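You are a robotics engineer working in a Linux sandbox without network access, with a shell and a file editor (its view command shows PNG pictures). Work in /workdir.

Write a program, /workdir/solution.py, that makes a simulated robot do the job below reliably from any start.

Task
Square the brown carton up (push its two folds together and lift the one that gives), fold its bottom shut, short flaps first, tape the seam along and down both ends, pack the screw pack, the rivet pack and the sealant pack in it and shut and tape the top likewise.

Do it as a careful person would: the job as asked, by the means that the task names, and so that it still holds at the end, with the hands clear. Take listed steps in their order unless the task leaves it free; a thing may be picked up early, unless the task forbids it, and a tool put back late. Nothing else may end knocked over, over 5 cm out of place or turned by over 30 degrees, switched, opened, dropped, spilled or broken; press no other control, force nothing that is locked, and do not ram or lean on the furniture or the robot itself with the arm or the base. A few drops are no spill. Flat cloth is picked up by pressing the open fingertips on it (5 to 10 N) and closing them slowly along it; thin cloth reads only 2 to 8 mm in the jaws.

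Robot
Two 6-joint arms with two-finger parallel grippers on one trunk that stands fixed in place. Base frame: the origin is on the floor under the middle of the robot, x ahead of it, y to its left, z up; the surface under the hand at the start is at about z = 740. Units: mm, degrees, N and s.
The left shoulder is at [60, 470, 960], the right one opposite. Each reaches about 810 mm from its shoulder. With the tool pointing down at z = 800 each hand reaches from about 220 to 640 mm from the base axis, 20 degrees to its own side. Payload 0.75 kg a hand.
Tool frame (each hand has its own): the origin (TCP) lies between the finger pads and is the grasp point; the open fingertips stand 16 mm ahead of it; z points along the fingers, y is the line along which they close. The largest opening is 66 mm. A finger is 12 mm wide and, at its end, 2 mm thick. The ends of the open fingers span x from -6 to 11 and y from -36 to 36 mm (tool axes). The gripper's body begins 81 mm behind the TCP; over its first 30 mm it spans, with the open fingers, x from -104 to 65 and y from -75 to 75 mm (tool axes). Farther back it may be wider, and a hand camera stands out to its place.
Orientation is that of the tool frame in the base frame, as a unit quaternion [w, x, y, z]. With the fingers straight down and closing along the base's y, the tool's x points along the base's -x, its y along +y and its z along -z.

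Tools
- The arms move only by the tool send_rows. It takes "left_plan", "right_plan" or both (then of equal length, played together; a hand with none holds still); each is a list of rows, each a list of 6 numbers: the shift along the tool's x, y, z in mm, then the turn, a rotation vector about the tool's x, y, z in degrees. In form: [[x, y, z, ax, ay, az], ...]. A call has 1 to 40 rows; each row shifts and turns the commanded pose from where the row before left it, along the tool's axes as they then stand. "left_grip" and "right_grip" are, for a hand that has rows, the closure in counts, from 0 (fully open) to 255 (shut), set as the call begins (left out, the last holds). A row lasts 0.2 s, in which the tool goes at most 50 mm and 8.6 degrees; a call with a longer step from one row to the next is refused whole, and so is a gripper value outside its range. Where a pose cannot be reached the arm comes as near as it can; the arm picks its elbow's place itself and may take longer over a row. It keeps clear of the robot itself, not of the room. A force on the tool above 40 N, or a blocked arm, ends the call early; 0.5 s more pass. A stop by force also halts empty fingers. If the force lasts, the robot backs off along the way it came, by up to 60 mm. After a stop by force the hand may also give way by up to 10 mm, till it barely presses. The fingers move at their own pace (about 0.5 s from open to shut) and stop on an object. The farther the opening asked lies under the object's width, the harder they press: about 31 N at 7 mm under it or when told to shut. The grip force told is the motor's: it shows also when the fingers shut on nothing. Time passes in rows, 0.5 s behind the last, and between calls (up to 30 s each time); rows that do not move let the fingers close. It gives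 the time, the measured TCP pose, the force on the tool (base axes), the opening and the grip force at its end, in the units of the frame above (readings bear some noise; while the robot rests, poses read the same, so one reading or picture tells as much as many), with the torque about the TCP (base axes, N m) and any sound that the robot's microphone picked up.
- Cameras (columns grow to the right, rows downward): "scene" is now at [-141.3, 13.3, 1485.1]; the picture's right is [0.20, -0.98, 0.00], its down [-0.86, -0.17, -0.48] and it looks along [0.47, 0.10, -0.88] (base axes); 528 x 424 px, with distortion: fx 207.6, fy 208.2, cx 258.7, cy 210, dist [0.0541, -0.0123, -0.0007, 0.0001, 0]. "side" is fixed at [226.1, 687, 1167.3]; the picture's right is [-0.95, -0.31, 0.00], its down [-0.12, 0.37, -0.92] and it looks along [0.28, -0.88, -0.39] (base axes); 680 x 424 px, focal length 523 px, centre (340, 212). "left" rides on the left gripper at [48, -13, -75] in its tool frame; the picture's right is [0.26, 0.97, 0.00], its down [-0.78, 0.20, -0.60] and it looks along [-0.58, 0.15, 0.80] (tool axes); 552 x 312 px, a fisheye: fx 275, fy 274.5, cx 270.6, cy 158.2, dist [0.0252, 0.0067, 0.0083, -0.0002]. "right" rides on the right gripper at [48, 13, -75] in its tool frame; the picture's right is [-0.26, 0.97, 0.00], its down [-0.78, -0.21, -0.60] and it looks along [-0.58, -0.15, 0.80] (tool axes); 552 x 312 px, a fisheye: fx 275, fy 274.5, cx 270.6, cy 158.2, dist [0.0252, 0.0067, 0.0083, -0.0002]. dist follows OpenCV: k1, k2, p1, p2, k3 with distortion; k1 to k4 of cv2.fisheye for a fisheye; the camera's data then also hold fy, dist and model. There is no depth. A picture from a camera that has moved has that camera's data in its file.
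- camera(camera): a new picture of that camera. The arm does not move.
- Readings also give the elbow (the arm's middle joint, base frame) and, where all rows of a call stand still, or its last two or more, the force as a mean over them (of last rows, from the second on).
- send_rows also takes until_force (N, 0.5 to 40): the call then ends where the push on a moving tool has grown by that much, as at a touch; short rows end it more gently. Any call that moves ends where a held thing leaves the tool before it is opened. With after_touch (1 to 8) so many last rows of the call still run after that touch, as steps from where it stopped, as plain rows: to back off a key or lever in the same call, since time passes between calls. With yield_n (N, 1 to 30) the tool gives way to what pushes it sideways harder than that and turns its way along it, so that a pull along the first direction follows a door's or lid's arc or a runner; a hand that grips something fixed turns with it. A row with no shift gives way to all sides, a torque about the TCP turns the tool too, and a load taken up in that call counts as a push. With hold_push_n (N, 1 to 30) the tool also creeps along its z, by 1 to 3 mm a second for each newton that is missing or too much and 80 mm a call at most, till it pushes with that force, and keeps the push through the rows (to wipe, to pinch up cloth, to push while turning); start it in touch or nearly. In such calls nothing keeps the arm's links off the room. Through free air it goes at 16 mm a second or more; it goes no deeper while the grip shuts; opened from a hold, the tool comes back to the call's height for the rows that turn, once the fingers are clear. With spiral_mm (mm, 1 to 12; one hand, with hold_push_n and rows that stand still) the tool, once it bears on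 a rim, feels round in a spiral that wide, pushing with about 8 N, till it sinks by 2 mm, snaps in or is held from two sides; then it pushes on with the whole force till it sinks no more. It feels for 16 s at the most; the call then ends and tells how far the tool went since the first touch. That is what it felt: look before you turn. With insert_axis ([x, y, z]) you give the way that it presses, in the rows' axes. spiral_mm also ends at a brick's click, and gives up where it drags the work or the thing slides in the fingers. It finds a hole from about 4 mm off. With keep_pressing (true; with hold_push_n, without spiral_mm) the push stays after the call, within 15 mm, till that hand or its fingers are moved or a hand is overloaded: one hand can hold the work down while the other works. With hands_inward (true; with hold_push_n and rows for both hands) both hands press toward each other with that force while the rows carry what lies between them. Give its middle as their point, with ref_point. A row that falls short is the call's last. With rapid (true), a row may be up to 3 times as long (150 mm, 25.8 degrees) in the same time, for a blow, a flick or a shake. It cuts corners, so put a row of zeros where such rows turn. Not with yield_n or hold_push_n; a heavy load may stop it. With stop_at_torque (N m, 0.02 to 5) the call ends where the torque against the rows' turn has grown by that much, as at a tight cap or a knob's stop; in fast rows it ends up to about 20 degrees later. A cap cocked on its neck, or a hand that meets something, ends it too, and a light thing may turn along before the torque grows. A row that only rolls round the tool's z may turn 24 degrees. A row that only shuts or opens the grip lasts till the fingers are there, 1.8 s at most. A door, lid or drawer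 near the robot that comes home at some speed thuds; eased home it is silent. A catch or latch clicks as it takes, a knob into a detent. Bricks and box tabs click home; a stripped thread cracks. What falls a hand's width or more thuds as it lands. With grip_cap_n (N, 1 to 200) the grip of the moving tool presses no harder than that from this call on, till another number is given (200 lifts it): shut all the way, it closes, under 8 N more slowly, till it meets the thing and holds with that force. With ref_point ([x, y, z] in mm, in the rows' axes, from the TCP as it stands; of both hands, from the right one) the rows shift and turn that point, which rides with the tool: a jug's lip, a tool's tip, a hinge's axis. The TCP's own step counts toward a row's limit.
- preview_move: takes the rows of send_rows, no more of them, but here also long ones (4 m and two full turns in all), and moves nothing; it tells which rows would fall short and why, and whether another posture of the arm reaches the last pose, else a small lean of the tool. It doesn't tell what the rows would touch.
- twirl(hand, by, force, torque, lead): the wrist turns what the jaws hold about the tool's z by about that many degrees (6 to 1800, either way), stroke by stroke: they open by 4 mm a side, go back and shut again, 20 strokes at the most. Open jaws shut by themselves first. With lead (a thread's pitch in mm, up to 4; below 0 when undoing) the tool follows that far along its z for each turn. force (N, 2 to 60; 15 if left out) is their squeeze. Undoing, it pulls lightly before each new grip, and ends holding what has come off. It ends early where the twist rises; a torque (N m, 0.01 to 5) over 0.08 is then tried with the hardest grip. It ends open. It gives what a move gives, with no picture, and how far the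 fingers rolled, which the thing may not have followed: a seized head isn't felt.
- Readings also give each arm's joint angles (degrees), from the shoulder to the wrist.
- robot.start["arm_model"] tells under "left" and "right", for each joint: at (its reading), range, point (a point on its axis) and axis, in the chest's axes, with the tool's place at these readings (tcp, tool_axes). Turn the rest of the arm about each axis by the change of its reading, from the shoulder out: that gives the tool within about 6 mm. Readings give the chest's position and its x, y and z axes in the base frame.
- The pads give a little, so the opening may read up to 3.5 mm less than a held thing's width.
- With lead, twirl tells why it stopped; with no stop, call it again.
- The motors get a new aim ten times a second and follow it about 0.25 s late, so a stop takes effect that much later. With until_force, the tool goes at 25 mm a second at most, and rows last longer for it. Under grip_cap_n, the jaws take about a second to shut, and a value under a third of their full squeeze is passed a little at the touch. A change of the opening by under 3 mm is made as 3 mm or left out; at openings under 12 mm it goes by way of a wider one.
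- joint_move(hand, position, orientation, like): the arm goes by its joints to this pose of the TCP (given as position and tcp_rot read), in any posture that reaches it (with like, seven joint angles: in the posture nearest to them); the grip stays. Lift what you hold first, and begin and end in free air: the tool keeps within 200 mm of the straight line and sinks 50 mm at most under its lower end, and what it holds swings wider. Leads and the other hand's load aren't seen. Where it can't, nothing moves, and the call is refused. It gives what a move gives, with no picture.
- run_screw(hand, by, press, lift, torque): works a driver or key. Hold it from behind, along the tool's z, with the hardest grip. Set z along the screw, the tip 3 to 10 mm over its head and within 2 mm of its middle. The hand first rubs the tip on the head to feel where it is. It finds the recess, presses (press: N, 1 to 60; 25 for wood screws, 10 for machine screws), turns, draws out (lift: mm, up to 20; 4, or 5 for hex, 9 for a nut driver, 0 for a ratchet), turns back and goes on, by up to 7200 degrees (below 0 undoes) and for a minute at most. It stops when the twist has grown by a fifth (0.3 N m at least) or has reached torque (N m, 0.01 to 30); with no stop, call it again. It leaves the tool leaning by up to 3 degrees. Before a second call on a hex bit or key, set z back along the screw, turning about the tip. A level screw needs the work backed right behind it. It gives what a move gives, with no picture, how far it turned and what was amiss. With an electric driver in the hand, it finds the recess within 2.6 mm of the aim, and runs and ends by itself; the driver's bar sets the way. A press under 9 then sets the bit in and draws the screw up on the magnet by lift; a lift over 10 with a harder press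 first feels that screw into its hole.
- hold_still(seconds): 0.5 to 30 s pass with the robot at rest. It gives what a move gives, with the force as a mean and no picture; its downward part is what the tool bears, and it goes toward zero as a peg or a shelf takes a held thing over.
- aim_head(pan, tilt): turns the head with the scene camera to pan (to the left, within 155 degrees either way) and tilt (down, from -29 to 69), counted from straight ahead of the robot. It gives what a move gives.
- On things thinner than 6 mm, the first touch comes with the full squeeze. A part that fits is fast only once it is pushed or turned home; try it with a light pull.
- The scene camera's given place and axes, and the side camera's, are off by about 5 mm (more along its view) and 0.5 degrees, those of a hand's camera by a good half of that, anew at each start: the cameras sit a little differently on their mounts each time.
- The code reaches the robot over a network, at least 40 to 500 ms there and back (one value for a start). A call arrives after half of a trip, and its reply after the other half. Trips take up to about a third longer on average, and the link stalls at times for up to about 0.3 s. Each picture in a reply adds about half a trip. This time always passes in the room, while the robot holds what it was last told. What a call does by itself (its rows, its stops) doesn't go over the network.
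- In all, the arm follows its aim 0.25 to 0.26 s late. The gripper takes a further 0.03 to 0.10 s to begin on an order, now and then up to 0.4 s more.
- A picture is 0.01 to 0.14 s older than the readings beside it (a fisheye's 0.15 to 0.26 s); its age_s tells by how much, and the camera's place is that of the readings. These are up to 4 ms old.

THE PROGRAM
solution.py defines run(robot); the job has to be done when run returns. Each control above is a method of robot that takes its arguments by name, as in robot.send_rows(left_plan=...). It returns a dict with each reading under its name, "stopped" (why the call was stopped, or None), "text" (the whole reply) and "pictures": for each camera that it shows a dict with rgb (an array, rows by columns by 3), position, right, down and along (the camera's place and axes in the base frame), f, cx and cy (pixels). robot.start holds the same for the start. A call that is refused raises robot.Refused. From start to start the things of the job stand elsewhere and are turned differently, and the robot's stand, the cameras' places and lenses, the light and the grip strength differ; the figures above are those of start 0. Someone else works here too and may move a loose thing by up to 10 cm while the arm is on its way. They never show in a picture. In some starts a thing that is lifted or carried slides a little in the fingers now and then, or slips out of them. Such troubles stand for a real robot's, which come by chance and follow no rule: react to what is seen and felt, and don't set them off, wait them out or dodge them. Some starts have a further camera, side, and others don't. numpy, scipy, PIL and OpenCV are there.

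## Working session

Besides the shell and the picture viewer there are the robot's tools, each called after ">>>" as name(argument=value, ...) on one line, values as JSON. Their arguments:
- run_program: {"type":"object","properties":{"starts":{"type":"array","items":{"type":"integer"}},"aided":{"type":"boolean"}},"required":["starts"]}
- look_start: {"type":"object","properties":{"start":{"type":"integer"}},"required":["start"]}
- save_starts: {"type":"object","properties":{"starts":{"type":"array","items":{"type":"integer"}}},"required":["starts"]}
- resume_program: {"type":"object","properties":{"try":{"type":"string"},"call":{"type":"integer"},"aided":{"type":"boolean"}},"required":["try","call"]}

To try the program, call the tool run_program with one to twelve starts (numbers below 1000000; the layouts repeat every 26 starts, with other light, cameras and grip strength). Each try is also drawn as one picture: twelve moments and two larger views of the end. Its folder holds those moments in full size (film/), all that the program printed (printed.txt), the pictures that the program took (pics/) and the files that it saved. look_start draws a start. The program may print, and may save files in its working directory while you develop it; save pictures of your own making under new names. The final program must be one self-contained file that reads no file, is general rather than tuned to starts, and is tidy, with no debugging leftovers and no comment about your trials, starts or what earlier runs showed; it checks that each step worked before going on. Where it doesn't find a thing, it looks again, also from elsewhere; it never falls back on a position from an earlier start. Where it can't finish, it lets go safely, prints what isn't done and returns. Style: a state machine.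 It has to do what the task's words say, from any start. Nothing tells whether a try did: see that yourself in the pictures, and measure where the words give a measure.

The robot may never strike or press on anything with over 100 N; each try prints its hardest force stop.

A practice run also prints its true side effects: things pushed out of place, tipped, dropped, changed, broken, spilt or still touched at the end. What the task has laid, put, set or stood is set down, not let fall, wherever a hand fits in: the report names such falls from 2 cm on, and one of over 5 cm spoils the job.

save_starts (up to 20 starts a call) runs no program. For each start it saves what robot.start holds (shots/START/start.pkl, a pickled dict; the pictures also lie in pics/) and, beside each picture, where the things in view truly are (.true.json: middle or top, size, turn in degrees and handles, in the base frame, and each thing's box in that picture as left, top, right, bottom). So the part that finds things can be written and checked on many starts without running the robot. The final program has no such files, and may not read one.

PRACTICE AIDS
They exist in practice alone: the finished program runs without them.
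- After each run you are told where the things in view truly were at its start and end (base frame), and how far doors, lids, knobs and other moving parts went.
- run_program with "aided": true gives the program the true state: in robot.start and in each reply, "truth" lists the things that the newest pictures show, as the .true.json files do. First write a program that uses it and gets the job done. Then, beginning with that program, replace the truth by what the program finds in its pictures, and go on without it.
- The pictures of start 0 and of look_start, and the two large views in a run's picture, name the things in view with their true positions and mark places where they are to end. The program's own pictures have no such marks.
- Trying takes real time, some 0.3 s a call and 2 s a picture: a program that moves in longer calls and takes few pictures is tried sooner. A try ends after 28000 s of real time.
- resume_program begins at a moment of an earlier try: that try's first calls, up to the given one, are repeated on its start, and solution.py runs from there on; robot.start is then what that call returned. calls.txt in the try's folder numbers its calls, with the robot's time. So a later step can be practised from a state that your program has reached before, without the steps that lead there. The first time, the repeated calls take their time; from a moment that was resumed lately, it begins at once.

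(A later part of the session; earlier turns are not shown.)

```bash
cd /workdir && cat ed.py && cat build.py && cat src/job.py
```

```text
# small helpers for editing the sources
import re
def sub(f,a,b,n=1):
    p=f'/workdir/{f}' if '/' in f else f'/workdir/src/{f}.py'; s=open(p).read(); assert s.count(a)>=1 and (n==0 or s.count(a)==n),(f,s.count(a),a[:60]); open(p,'w').write(s.replace(a,b))
def put(f,name,text):
    "replaces a function or method (with what follows it up to the next def on its level) by text"
    p=f'/workdir/src/{f}.py'; s=open(p).read(); m=re.search(rf'^( *)def {name}\(',s,re.M); ind=len(m.group(1))
    e=re.compile(rf'\n+(?= {{0,{ind}}}\S)|\n*\Z').search(s,m.end())
    open(p,'w').write(s[:m.start()]+text.strip('\n')+s[e.start():] if text.strip() else s[:m.start()].rstrip('\n')+s[e.start():])
#!/usr/bin/env python3
import re
HEAD='''"""Squares a flat carton up, tapes its bottom, packs three packs in it and tapes its top.

The class Job at the end is the state machine; what comes before it are its means of moving and seeing.
Lengths are in mm, angles in degrees and forces in N.
"""
'''
parts=[]; called=set()
for n in open('src/ORDER').read().split():
    out=[]
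    for l in open(f'src/{n}.py').read().rstrip().split('\n'):
        l=re.sub(r"; peek\(self, '\w+'\)","",l)
        if re.match(r"\s*(log\(|peek\(|if .*: peek\()",l): called|=set(re.findall(r'([\w.]+)\(',l)); continue
        out.append(l)
    parts.append('\n'.join(out))
text=HEAD+'\n\n\n'.join(parts)+'\n\n\ndef run(robot):\n    Job(robot).run()\n'
assert not re.search(r'(?<![.\w])(log|peek|ints)\(',text)
open('solution.py','w').write(text); open('final.py','w').write(text)
compile(text,'solution.py','exec'); print(len(text.split('\n')),'lines; longest',max(map(len,text.split('\n'))))

print('calls in stripped lines:',sorted(called))
# ---------------------------------------------------------------- the job

FLAT_PLACE, WORK_PLACE = on_bench(432, -110, -80), on_bench(400, -158, -72)
RESTS = [vec(80, y, TABLE) for y in (-90, 0, 20, 90, 110)]
SLOTS = {"screw pack": (-48, 42), "rivet pack": (58, 40), "sealant pack": (0, -32)}
LEANS = (0, -7, 7, -14, 14, -21, 21, -28, 28)
UP, CREASED, SPRUNG, DOWN = (0, 0, 0, 0), (45, 45, 0, 0), (80, 80, 53, 53), (90, 90, 90, 90)
BENT = (70, 70, 22, 22), (80, 80, 53, 22), (80, 80, 22, 53)
SPREAD = dict(right=SHUT, left=OPEN)
MOST_VISITS = 10
LEVEL, WRIST_UP = vec(0, 0, 100, 0, 0, 0), vec(0, 0, 100, -90, -90, 0)


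class Job(Senses):
    """The state machine: each state does one step, checks it and returns the next state."""

    def __init__(self, robot):
        super().__init__(robot)
        self.unpacked, self.seams, self.tapings = list(PACKS), 0, 0
        self.held = self.gun_home = self.handle_width = self.snag = None

    def run(self):
        state, visits = self.survey, collections.Counter()
        while state and visits[state] < MOST_VISITS:
            visits[state] += 1
            try:
                state = state()
            except (Trouble, self.robot.Refused) as trouble:
                print(f"{state.__name__}: {trouble}")
                state = self.recover
        if state:
            self.give_up()

    def give_up(self):
        with contextlib.suppress(Trouble, self.robot.Refused):
            self.let_go()
        undone = ["squaring the carton up"] * (self.carton is None) + ["shutting and taping its bottom"] * (self.seams == 0)
        print("Not done:", ", ".join([*undone, *[f"packing the {name}" for name in self.unpacked], "shutting and taping its top"]))

    def let_go(self):
        """Takes the hands off the carton, puts back what they carry and parks them."""
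        arms = self.arms
        name, carrier, pose, rise = self.held if self.held and arms.width[self.held[1]] > 10 else [None] * 4
        arms.move(grip={h: max(arms.opening[h], 24) for h in HANDS if h != carrier}, wait=1, **arms.goal)
        for hand in sorted(HANDS, key=lambda h: -arms.at(h).p[2]):
            if hand == carrier:
                arms.withdraw(hand, 0, 1250 if name == GUN else 1070)
            elif not arms.parked(hand):
                arms.withdraw(hand, 80, 1070)
                self.park(hand)
        if name == GUN and not roll_of(self.things[GUN]):
            self.put_gun_down()
        elif name:
            self.put(carrier, pose, rise)
        self.held = None

    def recover(self):
        """After any trouble: lets go, looks how far the job has truly come and goes on from there."""
        self.let_go()
        if self.gun_home and self.gun_astray():
            return self.retrieve_gun
        last = self.carton
        if last is None:
            return self.clear_bench if self.calibrated else self.survey
        if self.seams and self.unpacked:
            shapes = [(dict(lying=0, upper=UP, lower=90), self.check_contents)]
            shapes += [] if last.lower else [(dict(lying=0), self.tip_over), (dict(lying=1), self.set_upright)]
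        elif last.upper[FAR] > 30:
            shapes = [(dict(upper=SPRUNG), self.shut_again), (dict(upper=DOWN), self.check_seam)]
        elif last.upper[RIGHT] > 30:
            shapes = [*[(dict(upper=upper), self.fold_long) for upper in (CREASED, *BENT)], (dict(upper=SPRUNG), self.shut_again)]
        elif self.seams:
            shapes = [(dict(upper=UP), self.fold_top), (dict(upper=CREASED), self.fold_top)]
        else:
            shapes = [(dict(lying=0, corner=corner), self.overfold) for corner in (45, 70, 95, 120)]
            if last.lying:
                shapes += [(dict(corner=corner), self.stand) for corner in (8, 32, 56, 80)]
        return self.recognise(shapes, 160, range(-24, 25, 8))

    def survey(self):
        self.robot.aim_head(**GAZE)
        self.park(*HANDS)
        self.arms.move(grip={h: OPEN for h in HANDS})
        self.calibrate()
        self.snag = self.flat @ FAR_CORNER
        return self.clear_bench

    def easiest(self, options, others, rise):
        """Of (cost, hand, pose, ...) the cheapest that can be reached from above and keeps the hand clear of other things."""
        for _, hand, pose, *rest in sorted(options, key=lambda option: option[0]):
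            body = pose @ hand_points(OPEN)
            joints = [self.arms.solve(hand, tool, PARK, margin=5) for tool in (pose, pose + rise * Z, before_taking(pose))]
            clear = body[:, 2].min() > (TABLE if pose.p[2] > TABLE else BENCH) + 3 and clearance(body, others) > 6
            if clear and all(q is not None and q[2] > 26 and q[4] > 15 for q in joints):
                return hand, pose, *rest
        raise Trouble("no hand can get at it")

    def others(self, name):
        return [pack_block(other, self.things[other]) for other in self.unpacked if other != name]

    def take(self, name, hand, grasp, rise, opening=OPEN):
        """Picks a thing up, the tool posed as `grasp` in its frame."""
        arms, pose = self.arms, self.things[name] @ grasp
        arms.go(42, grip={hand: OPEN}, **{hand: arms.posture(hand, pose + rise * Z)})
        arms.settle(hand)
        arms.go(20, **{hand: before_taking(pose)})
        self.things[name] = self.see_closely(name, hand)
        pose = self.things[name] @ grasp
        arms.go(15, grip={hand: opening}, **{hand: pose + 45 * Z})
        self.see_closely(name, hand)
        arms.steer(hand, pose + 32 * Z)
        arms.steer(hand, pose + Z, times=2)
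        check(arms.miss(hand) < 10, f"the fingers have not got round the {name}")
        arms.go(grip={hand: SHUT}, squeeze=HARDEST if name == GUN else GENTLY, wait=6)
        arms.withdraw(hand, 0, pose.p[2] + rise)
        self.held = name, hand, pose, arms.aim(hand).p[2] - pose.p[2]
        check(arms.width[hand] > 10, f"the {name} has not come along")

    def put(self, hand, pose, rise):
        arms = self.arms
        arms.go(30, **{hand: arms.posture(hand, pose + rise * Z)})
        arms.go(15, **{hand: pose + 15 * Z})
        check(arms.miss(hand) < 14, "something is in the way")
        arms.steer(hand, pose + 2 * Z)
        arms.go(grip={hand: min(arms.width[hand] + 14, OPEN)}, wait=1)
        self.held = None
        arms.go(20, **{hand: pose + rise * Z})
        arms.go(42, **{hand: PARK})

    def clear_bench(self):
        """Sets the packs aside on the robot's own table, one at a time."""
        self.see_packs(self.unpacked)
        waiting = [name for name in self.unpacked if self.things[name].p[2] < TABLE]
        if not waiting:
            return self.shift_flat
        name = min(waiting, key=lambda name: self.things[name].p[0])
        pack, others = self.things[name], self.others(name)
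        hand, pose, pitch, roll = self.easiest([(abs(pitch) + 4 * abs(lean) + 5 * (pose := on_pack(pack, pitch, lean, roll)).R[0, 0], hand, pose, pitch, roll)
                                                for hand, pitch, lean, roll in itertools.product(HANDS, range(-54, 55, 9), LEANS, (0, 180))], others, 150)
        free = [Pose(p, turn(Z, yaw)) for p in RESTS for yaw in (0, 180, -25, 25, 155, 205) if clearance(p[None] + 20 * Z, others) > 48]
        _, down = self.easiest([(np.linalg.norm(rotvec(pose.R.T @ (down := on_pack(rest, pitch, 0, roll)).R)) / 20 - 50 * abs(rest.R[0, 0]) + rest.p[1] / 10, hand, down)
                                for rest in free], others, 70)
        self.take(name, hand, pack.inv() @ pose, 150)
        self.put(hand, down, 70)
        return self.clear_bench

    def shift_flat(self):
        """Slides the flat carton to where both hands reach its folds: pressed in the middle it shifts, near its end it turns."""
        flat, self.carton = self.see_flat(), None
        if self.snag is not None and not self.see_cloth():
            self.snag = None
        if self.snag is not None and np.linalg.norm(flat @ FAR_CORNER - self.snag) > 60:
            return self.unsnag
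        place = FLAT_PLACE + max(0, 40 - clearance(FLAT_PLACE @ [(310, 0, 30)], gun_blocks(self.see_gun()))) * Y
        shift, twist = place @ (100, 0, 0) - flat @ (100, 0, 0), wrap(yaw_of(place) - yaw_of(flat))
        log(shift, twist)
        if np.linalg.norm(shift) < 18 and abs(twist) < 5:
            return self.square
        if self.snag is not None:
            shift = min(np.linalg.norm(shift), 135) * unit(shift)
        shares, twist = np.linspace(0, 1, 5), np.clip(twist + np.clip(twist, -4, 4), -40, 40)
        if np.linalg.norm(shift) > (18 if abs(twist) < 9 else 50):
            way = [flat @ (75, 0, 14) + share * (shift + 8 * unit(shift)) for share in shares]
        else:
            way = [flat.about(flat @ (100, 0, 0), Z, share * twist) @ (240, 0, 14) for share in shares]
        self.slide(way, twist)
        return self.shift_flat

    def slide(self, way, twist=0):
        """The right hand presses its fingertips on a thing and draws it along a way."""
        arms, yaws = self.arms, heading(np.mean(way, 0) - SHOULDER["right"]) + np.linspace(-0.5, 0.5, len(way)) * twist
        arms.go(42, grip=dict(right=SHUT), right=arms.posture("right", on_flat(way[0] + 55 * Z, yaws[0])))
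        arms.go(8, right=[on_flat(way[0], yaws[0], -force * Z) for force in (0, 4, 8)])
        way = np.array(way) + np.clip(arms.at("right") @ FINGERTIP - way[0], -8, 8) * Z
        drawing = [on_flat(b, yaw, 3 * unit(b - a) - 7 * Z) for a, b, yaw in zip(way, way[1:], yaws[1:])]
        arms.go(10, right=[on_flat(way[0], yaws[0], -5 * Z), *drawing, on_flat(way[-1], yaws[-1], -5 * Z), on_flat(way[-1] + 20 * Z, yaws[-1])])
        arms.go(42, right=[on_flat(way[-1] + 75 * Z, yaws[-1]), PARK])

    def unsnag(self):
        """Cloth has come along with the flat carton's corner: the left hand holds the carton while the right one wipes the cloth back."""
        def on(hand, point, force=(0, 0, 0)):
            return on_flat(point, heading(point - SHOULDER[hand]), force, hand)

        arms, snag, self.snag = self.arms, self.snag, None
        for pull in (7, 11):
            places, back = dict(left=self.flat @ (-98, -108, 10), right=self.flat @ (FAR_CORNER + (20, 25, -4))), snag - self.flat @ FAR_CORNER
            end, press = places["right"] + min(0.65 * np.linalg.norm(back), 85) * unit(back), dict(left=-22 * Z, right=-14 * Z)
            arms.go(42, grip={h: SHUT for h in HANDS}, **{h: arms.posture(h, on(h, place + 65 * Z)) for h, place in places.items()})
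            arms.go(8, **{h: [on(h, place), on(h, place, press[h])] for h, place in places.items()})
            arms.go(6, left=on("left", places["left"], press["left"] - pull * unit(back)), right=on("right", end, press["right"] + pull * unit(back)))
            arms.go(20, **{h: [on(h, place, -4 * Z), on(h, place + 70 * Z)] for h, place in zip(HANDS, (places["left"], end))})
            self.park(*HANDS)
            self.see_flat()
            if not self.see_cloth():
                break
        return self.shift_flat

    def square(self):
        """Pushes the flat carton's folds together and lifts the right one, past the right angle so that it stays open."""
        arms, flat = self.arms, self.flat

        def beside(gap, height):
            return dict(left=on_left_fold(flat, gap, height), right=on_right_fold(flat, 3, 11, gap=gap) + height * Z)

        def lift(step, *stages):
            """Each stage gives the carton's corner, both hands' tilts and the push. Tells how far apart the folds then are."""
            arms.go(step, step / 2, left=[on_left_fold(flat, 0, bench["left"], tilt, push * X - 6 * Z) for _, tilt, _, push in stages],
                    right=[on_right_fold(flat + bench["right"] * Z, corner, tilt, push) for corner, _, tilt, push in stages])
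            peek(self, 'side')
            return np.linalg.norm(arms.at("left") @ FINGERTIP - arms.at("right") @ vec(-5, 0, 7))

        arms.go(grip=dict(left=4.5, right=45), **{h: arms.posture(h, pose) for h, pose in beside(16, 70).items()})
        arms.settle(*HANDS)
        arms.go(15, **beside(12, 8))
        arms.go(4, left=on_left_fold(flat, 12, force=-4 * Z), right=beside(12, -3)["right"].pushing(-7 * Z))
        bench = dict(left=np.clip(arms.off("left")[2] - 1, 0, 8), right=np.clip(arms.off("right")[2] + 1, -8, 3))
        span = lift(4, (3, 36, 11, 0), (3, 36, 11, 8), (12, 36, 11, 8), *[(12, 30 + 2 * k, 12 + 4 * (-1) ** k, 18) for k in range(7)])
        shrunk = span - lift(5, (16, 40, 20, 17), (24, 40, 25, 12), (36, 40, 28, 7))
        log(span, shrunk)
        if not 1 < shrunk < 25:
            lift(8, (20, 36, 22, 6), (3, 36, 11, 4), (3, 36, 11, 0))
            raise Trouble("the carton has not opened")
        arc = ((36, 40, 28), (48, 43, 25), (60, 46, 10), (72, 48, -3), (85, 49, -10), (97, 49, -15))
        lift(8, *[(*stage, 3) for stage in arc[1:]], *[(*stage, 1) for stage in arc[-2::-1]], (30, 40, 25, 0))
        arms.go(25, left=[on_left_fold(flat, 10, 30, 40), on_left_fold(flat, 20, 120)], right=[on_right_fold(flat, 30, 25, gap=15) + up * Z for up in (10, 120)])
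        arms.go(42, left=PARK, right=PARK)
        self.carton = Carton(flat @ Pose((85 * cosd(34), 0, 0)), lying=1, corner=34)
        self.see_carton((-12, -6, 0, 6, 12))
        return self.stand
< truncated lines 261-370 >
...hand], *more) for angle, *more in stages]
        arms.go(20, grip={hand: SPREAD[hand]}, **{hand: [on_long_flap(top, hand, 0, SPREAD[hand], out=140), way[0]]})
        arms.go(7, **{hand: way[1:]}, **holder)
        slid = sum(arms.off(h) @ top.R[:, 1] for h in holder)
        if slid < -12:
            self.carton = self.carton.but(place=self.carton.place + (slid - 3) * top.R[:, 1])
            arms.go(7, **{hand: [on_long_flap(self.carton.top(), hand, angle, SPREAD[hand], *more) for angle, *more in stages[1:]]})

    def keep_shut(self):
        """The left hand stays across the seam and holds both long flaps down."""
        pose, tips = on_long_flap(self.carton.top(), "right", 90), [self.arms.at(h) @ FINGERTIP for h in HANDS]
        self.arms.go(right=[pose, pose + 100 * Z, PARK])
        tips = self.see_carton(upper=DOWN, corner=90).top().inv() @ tips
        log("      tips", *map(ints, tips))
        if (np.abs(tips[:, 1] - (0, 30)) > 45).any() or tips[:, 2].max() > 28:
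            self.carton = self.carton.but(upper=CREASED)
            raise Trouble("the long flaps have not gone down")
        check(yaw_of(self.carton.place) > yaw_of(WORK_PLACE) - 7, "the carton has turned too far to be taped")
        return self.fetch_gun

    def fold_long(self):
        """Bends the long flaps in over the short ones; then one hand after the other lets go and pushes its flap down."""
        arms, top = self.arms, self.centred().top()
        arms.go(20, grip={h: 48 for h in HANDS}, **{h: [arms.posture(h, forking(top, h, -10).back(40)), forking(top, h, -10)] for h in HANDS})
        arms.go(8, **{h: [forking(top, h, 50), forking(top, h, 75, 3), forking(top, h, 98, 5)] for h in HANDS})
        arms.go(swing=3, grip={h: 16 for h in HANDS}, **{h: [bending(top, h, a, 1, 5) for a in (12, 25, 45)] for h in HANDS})
        arms.go(swing=3, grip={h: SHUT for h in HANDS}, wait=2, **{h: [bending(top, h, a, force=4) for a in (45, 52)] for h in HANDS}); peek(self, 'side')
        make_way = [bending(top, "left", a, force=11).pushing(f * top.R[:, 1]) for a, f in ((48, 1), (40, 3), (25, 3), (20, 1), (20, 0))]
        for hand, other_hand in (("right", dict(left=make_way)), ("left", {})):
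            self.leave_flap(top, hand)
            self.push_long(hand, **other_hand)
        return self.keep_shut

    def leave_flap(self, top, hand):
        """Draws the fork off its long flap. If a finger catches, the fork goes back in and comes off with the flap upright."""
        arms, loose = self.arms, bending(top, hand, 35) + 6 * Z
        arms.go(swing=4, **{hand: loose})
        arms.go(grip={hand: 16}, wait=1)
        arms.go(15, **{hand: [loose.back(45), loose.back(85)]})
        if arms.miss(hand) > 15:
            arms.go(grip={hand: 44}, wait=3)
            arms.go(10, grip={hand: 20}, **{hand: loose})
            arms.go(8, 4, grip={hand: 40}, **{hand: [forking(top, hand, 90), forking(top, hand, 60)]})
            arms.go(12, **{hand: forking(top, hand, 60).back(85)})
            check(arms.miss(hand) < 15, f"the {hand} hand has caught on its flap")

    def shut_again(self):
        """Pushes long flaps down that have been shut before."""
        top = self.centred().top()
        for hand in SPREAD:
            self.arms.go(**{hand: self.arms.posture(hand, on_long_flap(top, hand, 0) + top.R @ (OWN_SIDE[hand] * 90, 0, 20))})
            self.push_long(hand)
        return self.keep_shut

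    def fetch_gun(self):
        gun = self.see_gun()
        self.gun_home = self.gun_home or gun_on_bench(gun, 0)
        check(not roll_of(gun), "the tape gun does not lie on its plate")
        self.take(GUN, "right", holding_gun(Pose()), 220, 44)
        return self.seat_gun

    def seat_gun(self):
        """The gun droops in the fingers: its nose is propped on the bench while the hand turns square to it."""
        def prop(step, swing, *stages):
            self.arms.go(step, swing, right=[self.arms.posture("right", propping_gun(*stage), LEVEL) for stage in stages])

        self.see_seat()
        prop(25, 6, (45, 40, 70))
        prop(10, 4, (45, 40), (45, 25), (45, 10), (48, 0), (60, 0))
        prop(25, 6, (75, 0, 30), (90, 0, 140))
        check(abs(self.see_seat()[0]) < 14, "the tape gun sits askew in the fingers")
        self.handle_width = self.arms.width["right"]
        return self.tape_right_end

    def roll(self, step, *stages, twist=0):
        self.arms.go(step, 4, right=[rolling(self.carton.top(), self.seat, twist, *stage) for stage in stages])

    def twist(self):
        """A push on the roller twists the gun between the fingers, and their opening tells by how much."""
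        return PAD_TWIST * np.clip(self.arms.width["right"] - self.handle_width, 0, 7)

    def tape_right_end(self):
        """Presses the roller on the wall until that bears against it or tape is heard, and then rolls it up to the edge."""
        arms, top, x, z = self.arms, self.carton.top(), AT_WALL, -41
        self.roll(25, (x + 60, 20, -30), (x + 30, z, -45))
        check(arms.miss("right") < 22, "the tape gun has met something on its way")
        self.roll(6, (x, z, -45, (-3, 0)))
        stuck = "rip" in arms.heard
        for _ in range(13):
            self.roll(6, (x, z, -45, (-6.5, 0)), twist=-self.twist())
            slack, below = -arms.off("right") @ top.R[:, 0], -roller_height(top, arms.at("right"), self.seat, -self.twist())
            if below < 12:
                return self.tape_seam
            stuck = stuck or "rip" in arms.heard or slack < 3 or x < AT_WALL - 9
            x, z = (x, z + min(below - 7, 13)) if stuck else (x - 3.5, z)
        raise Trouble("the roller does not get up the wall")

    def tape_seam(self):
        """Rolls over the edge and along the seam; once the tape holds the flaps, the left hand moves aside and holds the carton."""
        arms, top, r = self.arms, self.carton.top(), ROLLER_RADIUS

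        def roll_on(*way):
            """Where the roller bears on the flaps, the hand's height tells how far the gun has slid along its handle."""
            self.roll(*way)
            self.seat[1] += arms.off("right")[2]

        roll_on(6, (AT_WALL + 2, -10, -42), (AT_WALL + 4, 10, -32), (AT_WALL - 8, r + 14, -15), (108, r + 10, -5), (108, r, 0), (108, r, 0, (0, -11)))
        roll_on(6, (108, r, 0, (0, -8)), (20, r, 5, (-2, -8)), (20, r, 5, (0, -10)))
        straddle = arms.aim("left"); peek(self, 'side')
        arms.go(grip=dict(left=30), left=[straddle, straddle + 40 * Z, arms.posture("left", on_far_corner(top, 28))])
        arms.go(6, left=[on_far_corner(top), on_far_corner(top, force=27)])
        roll_on(12, (20, r, 5, (0, -8)), (-112, r, 20, (0, -8)))
        check("rip" in arms.heard, "no tape has come off the roll")
        return self.tape_left_end

    def tape_left_end(self):
        """Presses the roller on the wall until tape is heard to come off the roll, and then rolls it down.

        The hand follows the gun's twist, or else the roller would sink before the tape sticks."""
        arms, top = self.arms, self.carton.top()
        self.roll(6, (-116, ROLLER_RADIUS, 25), (-AT_WALL, 15, 45), (-AT_WALL - 8, 2, 62), (-AT_WALL - 10, -14, 70), (-AT_WALL, -14, 70))
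        rolled, twist, shift = 0, 0, 2
        while shift < 27 and rolled < 60 and roller_height(top, arms.at("right"), self.seat, self.twist()) > -45:
            arms.steer("right", rolling(top, self.seat, twist, shift - AT_WALL, -14 - rolled, 70, (3, 0)))
            log("      roller", ints([roller_height(top, arms.at("right"), self.seat, self.twist()), self.twist(), twist, shift]))
            ripping = "rip" in arms.heard
            if rolled and "snap" in arms.heard:
                break
            if rolled or ripping or twist > 12:
                rolled, twist = rolled + 9, twist + (0 if rolled and ripping else 2)
            elif self.twist() > twist - 1:
                twist += 2
            else:
                shift += 3
        peek(self, 'side')
        self.roll(6, (-AT_WALL - 14, -50, 62))
        arms.go(left=[on_far_corner(top), *[on_far_corner(top, up) + top.R @ (x, y, 0) for x, y, up in ((0, 0, 18), (-105, 52, 18), (-305, 52, 53))], PARK])
        self.roll(15, (-185, -35, 30), (-205, -30, 15))
        self.roll(25, (-190, 60, 10), (120, 80, 0))
        return self.return_gun

    def return_gun(self):
        self.put_gun_down()
        return self.retrieve_gun if self.gun_astray() else self.check_seam

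    def put_gun_down(self):
        """A gun that has slid far along its handle would fall when turned level; it is laid down nose first, not yet in its place."""
        arms = self.arms
        arms.go(25, 6, right=arms.posture("right", propping_gun(90, 0, 200), LEVEL))
        along = self.see_seat()[1]
        if along > 35:
            way = [laying_gun(75, along) + 30 * Z, *[laying_gun(angle, along) for angle in range(75, -1, -15)]]
        else:
            way = [holding_gun(self.gun_home, *np.clip(self.seat, -20, (20, 35, 20))) + up * Z for up in (240, 2)]
        arms.go(25, 6, right=arms.posture("right", way[0]))
        arms.go(10, right=way[1:]); peek(self, 'side')
        arms.go(grip=dict(right=44), wait=2)
        self.held = None
        arms.go(right=[way[-1] + 120 * Z, PARK])

    def gun_astray(self):
        off = self.gun_home.inv() @ self.see_gun()
        return np.linalg.norm(off.p) > 35 or np.linalg.norm(rotvec(off.R)) > 20

    def retrieve_gun(self):
        """A gun that has gone astray is drawn within reach, rolled on to its plate and carried to its place."""
        gun = self.things[GUN]
        if self.arms.solve("right", holding_gun(gun_on_bench(gun, 0)) + 220 * Z, PARK) is None:
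            top = gun @ (37, 9, 0) + (52 if roll_of(gun) % 180 else 26) * Z
            self.slide([top + way * unit((SHOULDER["right"] - top) * (1, 1, 0)) for way in (0, 55, 110)])
        elif roll_of(gun):
            self.roll_gun(gun)
        else:
            self.fetch_gun()
            self.put_gun_down()
        return self.retrieve_gun if self.gun_astray() else self.recover

    def roll_gun(self, gun):
        """Takes the gun to its own place and there rolls it, till it tips over on to its next side."""
        arms, roll = self.arms, roll_of(gun)
        end = Pose(R=turn(Z, 180 * (roll == 90)))
        grasp = holding_gun(Pose(), 0, 20).about(GUN_HANDLE, X, -roll) @ end
        angles = np.linspace(roll, 0.4 * roll if roll % 180 else -100, 5)
        way = [gun_on_bench(self.gun_home @ end @ Pose(R=turn(Z, 180)), angle) @ grasp + 3 * Z for angle in angles]
        self.take(GUN, "right", Pose(grasp.p, gun.R.T @ gun_on_bench(gun, roll).R @ grasp.R), 160, 56)
        arms.go(25, right=arms.posture("right", way[0] + 160 * Z))
        arms.go(12, 5, right=way); peek(self, 'scene')
        arms.go(grip=dict(right=50), wait=2)
        self.held = None
        arms.go(20, right=[way[-1].back(50), way[-1].back(50) + 130 * Z, PARK])

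    def check_seam(self):
        """The tape has to hold the flaps down, and to reach down both ends."""
        held_down = self.recognise([(dict(upper=DOWN), True), (dict(upper=SPRUNG), False)], 60, (-6, 0, 6))
        self.tapings += 1
        if not all(map(self.see_tape, HANDS)):
            if self.tapings < 3 or not held_down:
                return self.shut_again
            print(f"Not done: tape is not seen down both ends of the {'top' if self.seams else 'bottom'} seam")
        self.see_carton(upper=DOWN, corner=90)
        self.seams, self.tapings = self.seams + 1, 0
        return self.tip_over if self.unpacked else None

    def roll_over(self, y, z, roll, then):
        """Takes the carton by its end walls at y, z and gives it a quarter turn toward the robot, after which it is as `then`."""
        arms, carton = self.arms, self.carton
        corners = carton.place.inv() @ np.concatenate([panel.corners() for panel in carton.panels()]) - (0, y, z)
        height = lambda angle: -(corners @ turn(X, angle)[2]).min()
        begin, end = carton.place @ Pose((0, y, 0)), WORK_PLACE @ Pose((0, -40, 0))

        def hold(step, *stages):
            arms.go(step, 4, **{h: [on_end_wall(begin.toward(end, angle / 90), h, 0, height(angle) + up, roll + angle, gap, force)
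                                    for angle, up, gap, force in stages] for h in HANDS})

        arms.go(grip={h: OPEN for h in HANDS}, **{h: arms.posture(h, on_end_wall(begin, h, 0, z + 40, roll, 70), WRIST_UP) for h in HANDS})
        arms.settle(*HANDS)
        hold(20, (0, 0, 40, 0), (0, 0, 10, 0))
        hold(3, (0, 0, 0, 0), (0, 0, 0, 14))
        hold(10, *[(angle, 14, 0, 14) for angle in range(0, 91, 15)], (90, 0, 0, 14))
        hold(12, (90, 0, 0, 0), (90, 5, 35, 0), (90, 40, 70, 0))
        self.carton = then
        self.see_carton(place=end @ Pose((0, z + BENCH - carton.pose().p[2], 0)))

    def tip_over(self):
        self.roll_over(45, 146, -45, self.carton.but(lying=1))
        return self.set_upright

    def set_upright(self):
        self.roll_over(22, 129, -90, self.carton.but(lying=0, upper=UP, lower=90))
        self.park(*HANDS)
        return self.pack

    def pack(self):
        """Puts the next pack in. The hand nearly fills the carton, so it leans, and sets the pack down on one edge.

        The pack is taken with the camera facing the robot, for it stands out best against the robot's own table."""
        name = self.unpacked[0]
        self.see_packs(self.unpacked)
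        pack, place = self.things[name], self.centred().place
        body, slot = hand_points(2 * PACKS[name][1] + 12), Pose((*SLOTS[name], 2 * BOARD))

        def inside(pitch, lean, roll):
            return on_pack(slot, pitch, 0, roll).about(slot @ (0, -np.sign(lean) * PACKS[name][1], 0), X, lean)

        def room(way):
            points = inside(*way) @ body
            gaps = (END - 12, SIDE) - np.abs(points[points[:, 2] < 2 * RIM + FLAP + 25, :2]).max(0)
            return gaps.min() + gaps.sum() / 10

        ways = [way for way in itertools.product(range(-36, 37, 4), range(-20, 21, 4), (0, 180))
                if all(self.arms.solve("right", place @ inside(*way) + up * Z, PARK, margin=12) is not None for up in (0, 215))]
        pitch, lean, roll = way = max(ways, key=room)
        log(name, way, room(way))
        _, pose = self.easiest([(abs(lean) + (pose := on_pack(pack @ Pose(R=turn(Z, end)), pitch, lean, roll)).R[:, 0] @ (Y - X), "right", pose)
                                for lean in LEANS for end in (0, 180)], self.others(name), 70)
        self.take(name, "right", pack.inv() @ pose, 70)
        self.arms.go(30, right=Pose((150, -200, TABLE + 200), pose.R))
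        self.put("right", self.see_carton().place @ inside(*way), 215)
        return self.check_contents

    def check_contents(self):
        inside = self.see_contents()
        self.unpacked = [name for name in PACKS if name not in inside]
        return self.pack if self.unpacked else self.fold_top
```

```bash
cd /workdir && cat src/base.py src/arms.py src/view.py
```

```text
import collections
import contextlib
import functools
import itertools
import re

import numpy as np
import cv2
from scipy.optimize import least_squares, minimize
from scipy.spatial.transform import Rotation

X, Y, Z = np.eye(3)
HANDS = ("left", "right")


def vec(*a):
    return np.array(a, float)


def unit(v):
    v = np.asarray(v, float)
    return v / np.linalg.norm(v)


def turn(axis, degrees):
    x, y, z = unit(axis)
    K = np.array([[0, -z, y], [z, 0, -x], [-y, x, 0]])
    return np.eye(3) + sind(degrees) * K + (1 - cosd(degrees)) * (K @ K)


def rotvec(R):
    return np.degrees(Rotation.from_matrix(R).as_rotvec())


def from_rotvec(w):
    return Rotation.from_rotvec(np.radians(w)).as_matrix()


def wrap(a, period=360.0):
    return (a + period / 2) % period - period / 2


def sind(a):
    return np.sin(np.radians(a))


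def cosd(a):
    return np.cos(np.radians(a))


def heading(v):
    return np.degrees(np.arctan2(v[1], v[0]))


def axes(z, x=None, y=None):
    """Orientation with the given z axis and its x (or y) axis as near as can be to the one given."""
    z = unit(z)
    y = unit(np.cross(z, x)) if y is None else unit(np.asarray(y) - z * (z @ np.asarray(y)))
    return np.column_stack([np.cross(y, z), y, z])


class Pose:
    wrench = np.zeros(6)

    def __init__(self, p=(0, 0, 0), R=None):
        self.p = np.array(p, float)
        self.R = np.eye(3) if R is None else np.array(R, float)

    def __matmul__(self, other):
        if isinstance(other, Pose):
            return Pose(self.p + self.R @ other.p, self.R @ other.R)
        return np.asarray(other, float) @ self.R.T + self.p

    def __add__(self, shift):
        return Pose(self.p + shift, self.R)

    def inv(self):
        return Pose(-self.R.T @ self.p, self.R.T)

    def toward(self, other, share):
        return Pose(self.p + share * (other.p - self.p), self.R @ from_rotvec(share * rotvec(self.R.T @ other.R)))

    def about(self, point, axis, degrees):
        T = turn(axis, degrees)
        return Pose(point + T @ (self.p - point), T @ self.R)

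    def back(self, mm):
        return Pose(self.p - mm * self.R[:, 2], self.R)

    def pushing(self, force, point=None):
        """The same pose, with the tool exerting a further force there (at a point; by default at the TCP)."""
        pose, lever = Pose(self.p, self.R), (np.zeros(3) if point is None else point - self.p) / 1000
        pose.wrench = self.wrench + np.r_[force, np.cross(lever, force)]
        return pose


# ---------------------------------------------------------------- arm geometry

UPPER_ARM, UPPER_BEND, FOREARM, WRIST_TO_TCP = 305.9, 11.31, 300.0, 199.8
JOINT_LOW = vec(-175, -104, 2, -175, -105, -175)
JOINT_HIGH = vec(175, 70, 178, 175, 126, 175)
SHOULDER = {"left": vec(60, 470, 960), "right": vec(60, -470, 960)}
MIRROR = {"left": vec(-1, 1, 1, -1, 1, -1), "right": np.ones(6)}


def arm_points(hand, q):
    """Elbow, wrist and tool pose for six joint angles."""
    q = q * MIRROR[hand]
    R = turn(Z, q[0]) @ turn(Y, q[1])
    elbow = SHOULDER[hand] + R @ turn(Y, UPPER_BEND) @ Z * UPPER_ARM
    R = R @ turn(Y, q[2])
    wrist = elbow + R[:, 2] * FOREARM
    R = R @ turn(Z, q[3]) @ turn(Y, q[4]) @ turn(Z, q[5])
    return elbow, wrist, Pose(wrist + R[:, 2] * WRIST_TO_TCP, R)


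def joint_torques(hand, q, wrench):
    """Joint torques (N m) with which the tool exerts a force and a moment about its TCP."""
    elbow, wrist, tool = arm_points(hand, q)
    side, forearm = turn(Z, q[0] * MIRROR[hand][0]) @ Y, unit(wrist - elbow)
    lines = np.array([Z, side, side, forearm, turn(forearm, q[3] * MIRROR[hand][3]) @ side, tool.R[:, 2]])
    levers = (tool.p - np.array([SHOULDER[hand], SHOULDER[hand], elbow, wrist, wrist, wrist])) / 1000
    return MIRROR[hand] * (lines * (np.cross(levers, wrench[:3]) + wrench[3:])).sum(1)


def postures(hand, pose):
    """Both wrist postures that put the tool at a pose; none if it is out of reach."""
    w = pose.p - pose.R[:, 2] * WRIST_TO_TCP - SHOULDER[hand]
    d = np.linalg.norm(w)
    if not 40 < d < UPPER_ARM + FOREARM:
        return []
    q1 = heading(w)
    at_shoulder = np.degrees(np.arccos((UPPER_ARM ** 2 + d * d - FOREARM ** 2) / (2 * UPPER_ARM * d)))
    at_elbow = np.degrees(np.arccos((d * d - UPPER_ARM ** 2 - FOREARM ** 2) / (2 * UPPER_ARM * FOREARM)))
    q2 = np.degrees(np.arctan2(np.hypot(w[0], w[1]), w[2])) - at_shoulder - UPPER_BEND
    q3 = at_elbow + UPPER_BEND
    M = (turn(Z, q1) @ turn(Y, q2 + q3)).T @ pose.R
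    q5 = np.degrees(np.arccos(np.clip(M[2, 2], -1, 1)))
    q4, q6 = heading(M[:, 2]), heading((-M[2, 0], M[2, 1]))
    return [vec(q1, q2, q3, q4, q5, q6) * MIRROR[hand],
            vec(q1, q2, q3, wrap(q4 + 180), -q5, wrap(q6 + 180)) * MIRROR[hand]]
# ---------------------------------------------------------------- moving the arms

OPEN, SHUT = 66.0, 0.0
GENTLY, HARDEST = 18, 200                           # caps on the grip's force
PARK = vec(0, -15, 85, 0, 95, 0)
FINGERTIP = vec(3, 0, 16)
STIFFNESS = vec(1.4, 4.2, 3.5, 1.15, 2.6, 0.5)      # N m for each degree that a joint gives way
FRICTION = vec(0.25, 0.7, 0.55, 0.25, 0.3, 0.4)     # degrees by which a joint trails its command
MOST_TRIM = vec(4, 2, 2, 3, 2, 3)


class Trouble(Exception):
    """A step cannot be done as planned."""


def check(condition, otherwise):
    if not condition:
        raise Trouble(otherwise)


def tip_at(point, R):
    """Tool pose that puts the middle between the fingertips at a point."""
    return Pose(np.asarray(point, float) - R @ FINGERTIP, R)


def sag(hand, q):
    """Degrees by which the joints give way under the part of the arm's weight that the motors do not make up for."""
    elbow, wrist, tool = arm_points(hand, q)
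    return (joint_torques(hand, q, tool.pushing(3 * Z).pushing(4 * Z, wrist).wrench)
            + joint_torques(hand, q, tool.pushing(5 * Z, elbow).wrench) * (0, 1, 0, 0, 0, 0)) / STIFFNESS


def in_rows(aims, longest):
    """The aims, each a pose for every hand, with more put between those that are too far apart for one row."""
    rows = aims[:1]
    for a, b in zip(aims, aims[1:]):
        steps = [a[h].inv() @ b[h] for h in a]
        count = 1 + int(max(max(np.linalg.norm(s.p) / longest, np.linalg.norm(rotvec(s.R)) / 8.5) for s in steps))
        rows += [{h: a[h].toward(b[h], k / count) for h in a} for k in range(1, count)] + [b]
    return rows


class Arms:
    """Moves the tools to true poses: the joints' zero errors, friction and give are made up for in the commands."""

    def __init__(self, robot):
        self.robot = robot
        self.zero, self.give, self.drift = ({h: np.zeros(6) for h in HANDS} for _ in range(3))
        self.friction, self.opening, self.trim = {h: FRICTION for h in HANDS}, {h: OPEN for h in HANDS}, {}
        self.read(robot.start)
        self.command, self.goal, self.unsettled = {}, {}, set()
        self.resume(*HANDS)

    def read(self, reply):
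        self.angles = {h: np.delete(np.array(reply[h + "_joint angles"], float), 2) for h in HANDS}
        self.force = {h: np.array(reply[h + "_contact_force"], float) for h in HANDS}
        self.width = {h: reply[h + "_gripper_width"] for h in HANDS}
        self.stopped = reply.get("stopped")
        self.heard = " ".join(line for line in reply.get("text", "").splitlines() if "heard" in line)

    def joints(self, hand):
        """The true joint angles."""
        return self.angles[hand] + self.zero[hand]

    def at(self, hand):
        return arm_points(hand, self.joints(hand))[2]

    def aim(self, hand):
        return arm_points(hand, self.goal[hand])[2]

    def off(self, hand):
        return self.at(hand).p - self.aim(hand).p

    def miss(self, hand):
        return np.linalg.norm(self.off(hand))

    def parked(self, hand):
        return np.abs(self.goal[hand] - PARK).max() < 5

    def solve(self, hand, pose, near, margin=2.0):
        """The joint angles within their ranges that reach a pose and are nearest to `near`; None if there are none."""
        options = [wrap(q - self.zero[hand]) for q in postures(hand, pose)]
        for q in options:
            roll = near[5] + wrap(q[5] - near[5])
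            q[5] = np.clip(roll, -172.5, 172.5) if abs(roll) < 190 else q[5]    # the last joint may stop a little short
        options = [q + self.zero[hand] for q in options if (q > JOINT_LOW + margin).all() and (q < JOINT_HIGH - margin).all()]
        return min(options, key=lambda q: np.abs(q - near).sum(), default=None)

    def posture(self, hand, pose, near=PARK):
        q = self.solve(hand, pose, near)
        if q is None:
            raise Trouble(f"the {hand} hand cannot get to {pose.p.round()}")
        return q

    def leg(self, now, goals, step, swing):
        """Joint angles, row by row, that take the hands to their next waypoints together.

        A pose is approached along a straight line, a set of joint angles by turning the joints evenly."""
        count = 1
        while True:
            rows, worst = {}, 0.0
            for h, goal in goals.items():
                rows[h], q = [], now[h]
                begin = before = arm_points(h, q)[2]
                for share in np.arange(1, count + 1) / count:
                    if isinstance(goal, Pose):
                        pose = begin.toward(goal, share)
                        after = self.solve(h, pose, q)
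                        if after is None or count > 60 and np.abs(after - q).max() > 60:
                            raise Trouble(f"the {h} hand cannot get to {goal.p.round()}")
                    else:
                        after = now[h] + share * (goal - now[h])
                        pose = arm_points(h, after)[2]
                    worst = max(worst, np.linalg.norm(pose.p - before.p) / step, np.abs(after - q).max() / 15,
                                np.linalg.norm(rotvec(before.R.T @ pose.R)) / swing)
                    rows[h].append(after)
                    q, before = after, pose
            if worst <= 1.02:
                return rows
            count = int(np.ceil(count * worst))

    def plan(self, paths, step, swing):
        """The poses to command, row by row, for the hands' waypoints; and the goal, give and drift at their end."""
        now, give, drift = ({h: state[h] for h in paths} for state in (self.goal, self.give, self.drift))
        lines = {h: [] for h in paths}
        for k in range(max(map(len, paths.values()), default=0)):
            goals = {h: path[min(k, len(path) - 1)] for h, path in paths.items()}
            for h, rows in self.leg(now, goals, step, swing).items():
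                wanted = joint_torques(h, rows[-1], getattr(goals[h], "wrench", Pose.wrench)) / STIFFNESS + self.trim.get(h, 0)
                for share, q in zip(np.arange(1, len(rows) + 1) / len(rows), rows):
                    now[h], drift[h] = q, np.clip(drift[h] + (q - now[h]), -1, 1)
                    q = q + give[h] + share * (wanted - give[h]) + drift[h] * self.friction[h] + sag(h, q) - self.zero[h]
                    q[2] = max(q[2], UPPER_BEND + 6)
                    lines[h].append(arm_points(h, np.clip(q, JOINT_LOW + 0.5, JOINT_HIGH - 0.5))[2])
                give[h] = wanted
        return lines, (now, give, drift)

    def move(self, step=35.0, swing=7.0, grip=None, squeeze=HARDEST, wait=0, trim=None, **paths):
        """Sends the hands along their waypoints; `grip` gives openings in mm. False if the move was cut short."""
        self.trim = trim or {}
        lines, ends = self.plan({h: p if isinstance(p, list) else [p] for h, p in paths.items()}, step, swing)
        grips = {h + "_grip": int(round(255 * (1 - opening / OPEN))) for h, opening in (grip or {}).items()}
        grips.update(dict(grip_cap_n=squeeze) if grip else {})
        self.opening.update(grip or {})
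        still = {h: self.command[h] for h in grip or {}}
        queue = [{**still, **dict(zip(lines, poses))} for poses in zip(*lines.values())]
        queue += (queue[-1:] or [still]) * max(wait, not queue)
        heard = ""
        for _ in range(20):
            queue = in_rows([{h: self.command[h] for h in queue[0]}, *queue], min(2 * step + 5, 49))
            steps = {h: [a[h].inv() @ b[h] for a, b in zip(queue, queue[1:41])] for h in queue[0]}
            reply = self.robot.send_rows(**grips, **{h + "_plan": [[*s.p.tolist(), *rotvec(s.R).tolist()] for s in steps[h]] for h in steps})
            self.read(reply)
            self.heard = heard = heard + self.heard
            if self.stopped or "out of reach" in reply["text"]:
                self.resume(*[h for h in HANDS if h in steps or h in str(self.stopped)])
                brushed = re.search(r"row (\d+) \((left|right) hand\): the held thing left", reply["text"])
                if not brushed or self.opening[brushed[2]] == SHUT:
                    return False
                queue = queue[min(int(brushed[1]), len(queue) - 1):]
                continue
            self.command.update(queue[:41][-1])
            queue = queue[41:]
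            if not queue:
                for state, end in zip((self.goal, self.give, self.drift), ends):
                    state.update(end)
                return True
        return False

    def go(self, *limits, **more):
        """A move that has to get to its end. A wrist that has caught at its straight pose is sent on from there."""
        done = self.move(*limits, **more)
        ends = {h: more[h][-1] if isinstance(more[h], list) else more[h] for h in HANDS if h in more}
        free = {h: q for h, q in ends.items() if not isinstance(q, Pose)}
        for again in range(5):
            if done and all(np.abs(self.joints(h) - q).max() < 25 for h, q in free.items()):
                return self.settle(*free) if again else None
            check(not self.stopped and len(free) == len(ends), "an arm was stopped on its way")
            self.resume(*free)
            done = self.move(*limits, **free)
        raise Trouble("a wrist does not come round")

    def resume(self, *hands):
        """Takes up from where the hands have been left, which is somewhat below their commands."""
        for hand in hands:
            q = self.goal[hand] = self.joints(hand)
            self.command[hand], self.give[hand] = arm_points(hand, q + 0.6 * sag(hand, q) - self.zero[hand])[2], np.zeros(6)
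            self.unsettled.add(hand)

    def withdraw(self, hand, back, height):
        """Eases a hand off what it touches, back along its fingers and then up to a height, as far as it can get."""
        pose, way = self.aim(hand).back(back), [self.goal[hand]]
        rise = max(height - pose.p[2], 0)
        for goal in (pose.back(-back / 2), *[pose + up * Z for up in np.linspace(0, rise, 2 + int(rise / 38))]):
            q = self.solve(hand, goal, way[-1])
            if q is not None and np.abs(q - way[-1]).max() < 70:
                way.append(q)
        self.move(20, **{hand: way})

    def steer(self, hand, pose, times=1):
        """Takes a hand to a pose close by; by what it has fallen short so far is added to the command."""
        for _ in range(times):
            trim = np.clip(self.trim.get(hand, 0) + self.goal[hand] - self.joints(hand), -MOST_TRIM, MOST_TRIM)
            self.go(12, 5, trim={hand: trim}, **{hand: pose})
            if self.miss(hand) < 3:
                break

    def settle(self, *hands):
        """In free air: comes up to the present aim from both sides, to learn the friction and what a stop has left in the command."""
        aims, errors = {h: self.goal[h] for h in hands if h in self.unsettled}, []
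        for side in (1, -1) if aims else ():
            self.move(step=20, swing=4, **{h: [q + side * vec(2, -3, 3, 3, 3, 3), q] for h, q in aims.items()})
            errors.append({h: self.joints(h) - q for h, q in aims.items()})
        for h, q in aims.items():
            commanded = q + self.drift[h] * self.friction[h] + sag(h, q) - self.zero[h]
            self.command[h] = arm_points(h, commanded + (errors[0][h] + errors[1][h]) / 2)[2]
            self.friction[h] = np.clip(self.friction[h] + 0.35 * self.drift[h] * (errors[0][h] - errors[1][h]), 0, 2 * FRICTION)
            self.unsettled.discard(h)
# ---------------------------------------------------------------- cameras

def without_cast(rgb):
    """A picture with its nearly grey parts made grey."""
    tints = (rgb / rgb.mean(2, keepdims=True))[(np.ptp(np.log(rgb), axis=2) < 0.22) & (rgb.mean(2) > 40)]
    return rgb / np.median(tints, axis=0) if len(tints) else rgb


class View:
    """A picture with the camera that took it."""

    def __init__(self, picture):
        self.rgb = np.asarray(picture["rgb"], np.uint8)
        R = np.column_stack([picture["right"], picture["down"], picture["along"]])
        self.pose = Pose(picture["position"], Rotation.from_matrix(R).as_matrix())
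        self.focal = vec(picture["f"], picture.get("fy", picture["f"]))
        self.centre = vec(picture["cx"], picture["cy"])
        self.fisheye = picture.get("model") == "fisheye"
        self.dist = np.array(list(picture.get("dist", [])) + [0.0] * 5)[:5]
        self.smooth = without_cast(cv2.GaussianBlur(self.rgb.astype(np.float32), (0, 0), 0.7) + 4)
        logs = np.log(self.smooth)
        self.red, self.yellow = logs[..., 0] - logs[..., 1], logs[..., 1] - logs[..., 2]
        self.brown, self.off_brown = 0.55 * self.red + 0.83 * self.yellow, 0.83 * self.red - 0.55 * self.yellow
        self.light = self.smooth.max(2) / np.float32(np.percentile(self.smooth, 85))
        self.hues = np.dstack([3 * np.diff(self.smooth), self.smooth.mean(2)]) / self.smooth.mean()
        brownish = ramp(self.brown, 0.66, 0.58) * ramp(np.abs(self.off_brown), 0.08, 0.05) * ramp(self.light, 0.15, 0.25)
        self.card, self.card_in_glare = brownish * ramp(self.brown, 0.21, 0.29), brownish * ramp(self.brown, 0.11, 0.17)
        self.scarlet = ramp(self.red - self.yellow, 0.3, 0.6)
        self.dark = cv2.morphologyEx(((self.light < 0.55) & (self.brown < 0.25)).astype(np.float32), cv2.MORPH_OPEN,
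                                     np.ones((5, 5)))
        self.hidden = np.zeros(self.light.shape, np.float32)

    def project(self, points):
        c = (np.asarray(points, float) - self.pose.p) @ self.pose.R
        k = self.dist
        if self.fisheye:
            r = np.maximum(np.hypot(c[..., 0], c[..., 1]), 1e-9)
            t = np.arctan2(r, c[..., 2])
            s = t * (1 + k[0] * t ** 2 + k[1] * t ** 4 + k[2] * t ** 6 + k[3] * t ** 8) / r
            return c[..., :2] * s[..., None] * self.focal + self.centre
        depth = np.maximum(c[..., 2], 1e-3)
        x, y = c[..., 0] / depth, c[..., 1] / depth
        r2 = np.minimum(x * x + y * y, 4.0)
        s = 1 + k[0] * r2 + k[1] * r2 ** 2 + k[4] * r2 ** 3
        u = x * s + 2 * k[2] * x * y + k[3] * (r2 + 2 * x * x)
        v = y * s + k[2] * (r2 + 2 * y * y) + 2 * k[3] * x * y
        return np.stack([u, v], -1) * self.focal + self.centre

    def scale(self, point):
        """Pixels per millimetre at a point."""
        offset = point - self.pose.p
        return self.focal[0] / (np.linalg.norm(offset) if self.fisheye else max(offset @ self.pose.R[:, 2], 50))

    def hide(self, balls):
        """Marks the pixels that the robot's own parts, given as balls, may hide."""
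        for centre, radius in balls:
            cv2.circle(self.hidden, self.project(centre).round().astype(int).tolist(), int(radius * self.scale(centre) + 1), 1, -1)

    def rays(self, pixels):
        pixels = np.asarray(pixels, float)
        K = np.array([[self.focal[0], 0, self.centre[0]], [0, self.focal[1], self.centre[1]], [0, 0, 1]])
        flat = pixels.reshape(-1, 1, 2)
        n = cv2.fisheye.undistortPoints(flat, K, self.dist[:4]) if self.fisheye else cv2.undistortPoints(flat, K, self.dist)
        d = np.concatenate([n.reshape(-1, 2), np.ones((len(flat), 1))], 1) @ self.pose.R.T
        return (d / np.linalg.norm(d, axis=1, keepdims=True)).reshape(pixels.shape[:-1] + (3,))

    def at_height(self, pixels, z):
        d = self.rays(pixels)
        return self.pose.p + d * ((z - self.pose.p[2]) / d[..., 2])[..., None]

    def ground_map(self, image, pose, half, cell):
        """An image of this view laid out on the x-y plane of a pose: rows along x, columns along y."""
        x, y = np.meshgrid(*(np.arange(-h, h + cell / 2, cell) for h in half), indexing="ij")
        return sample(image, self.project(pose @ np.stack([x, y, 0 * x], -1)))


def sample(image, pixels, outside=0):
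    pixels = np.asarray(pixels, np.float32)
    grid = pixels if pixels.ndim == 3 else pixels[None]
    values = cv2.remap(image, grid[..., 0], grid[..., 1], cv2.INTER_LINEAR, borderValue=outside)
    return values if pixels.ndim == 3 else values[0]


def ramp(value, zero, one):
    return np.clip((value - zero) / (one - zero), 0, 1)
```

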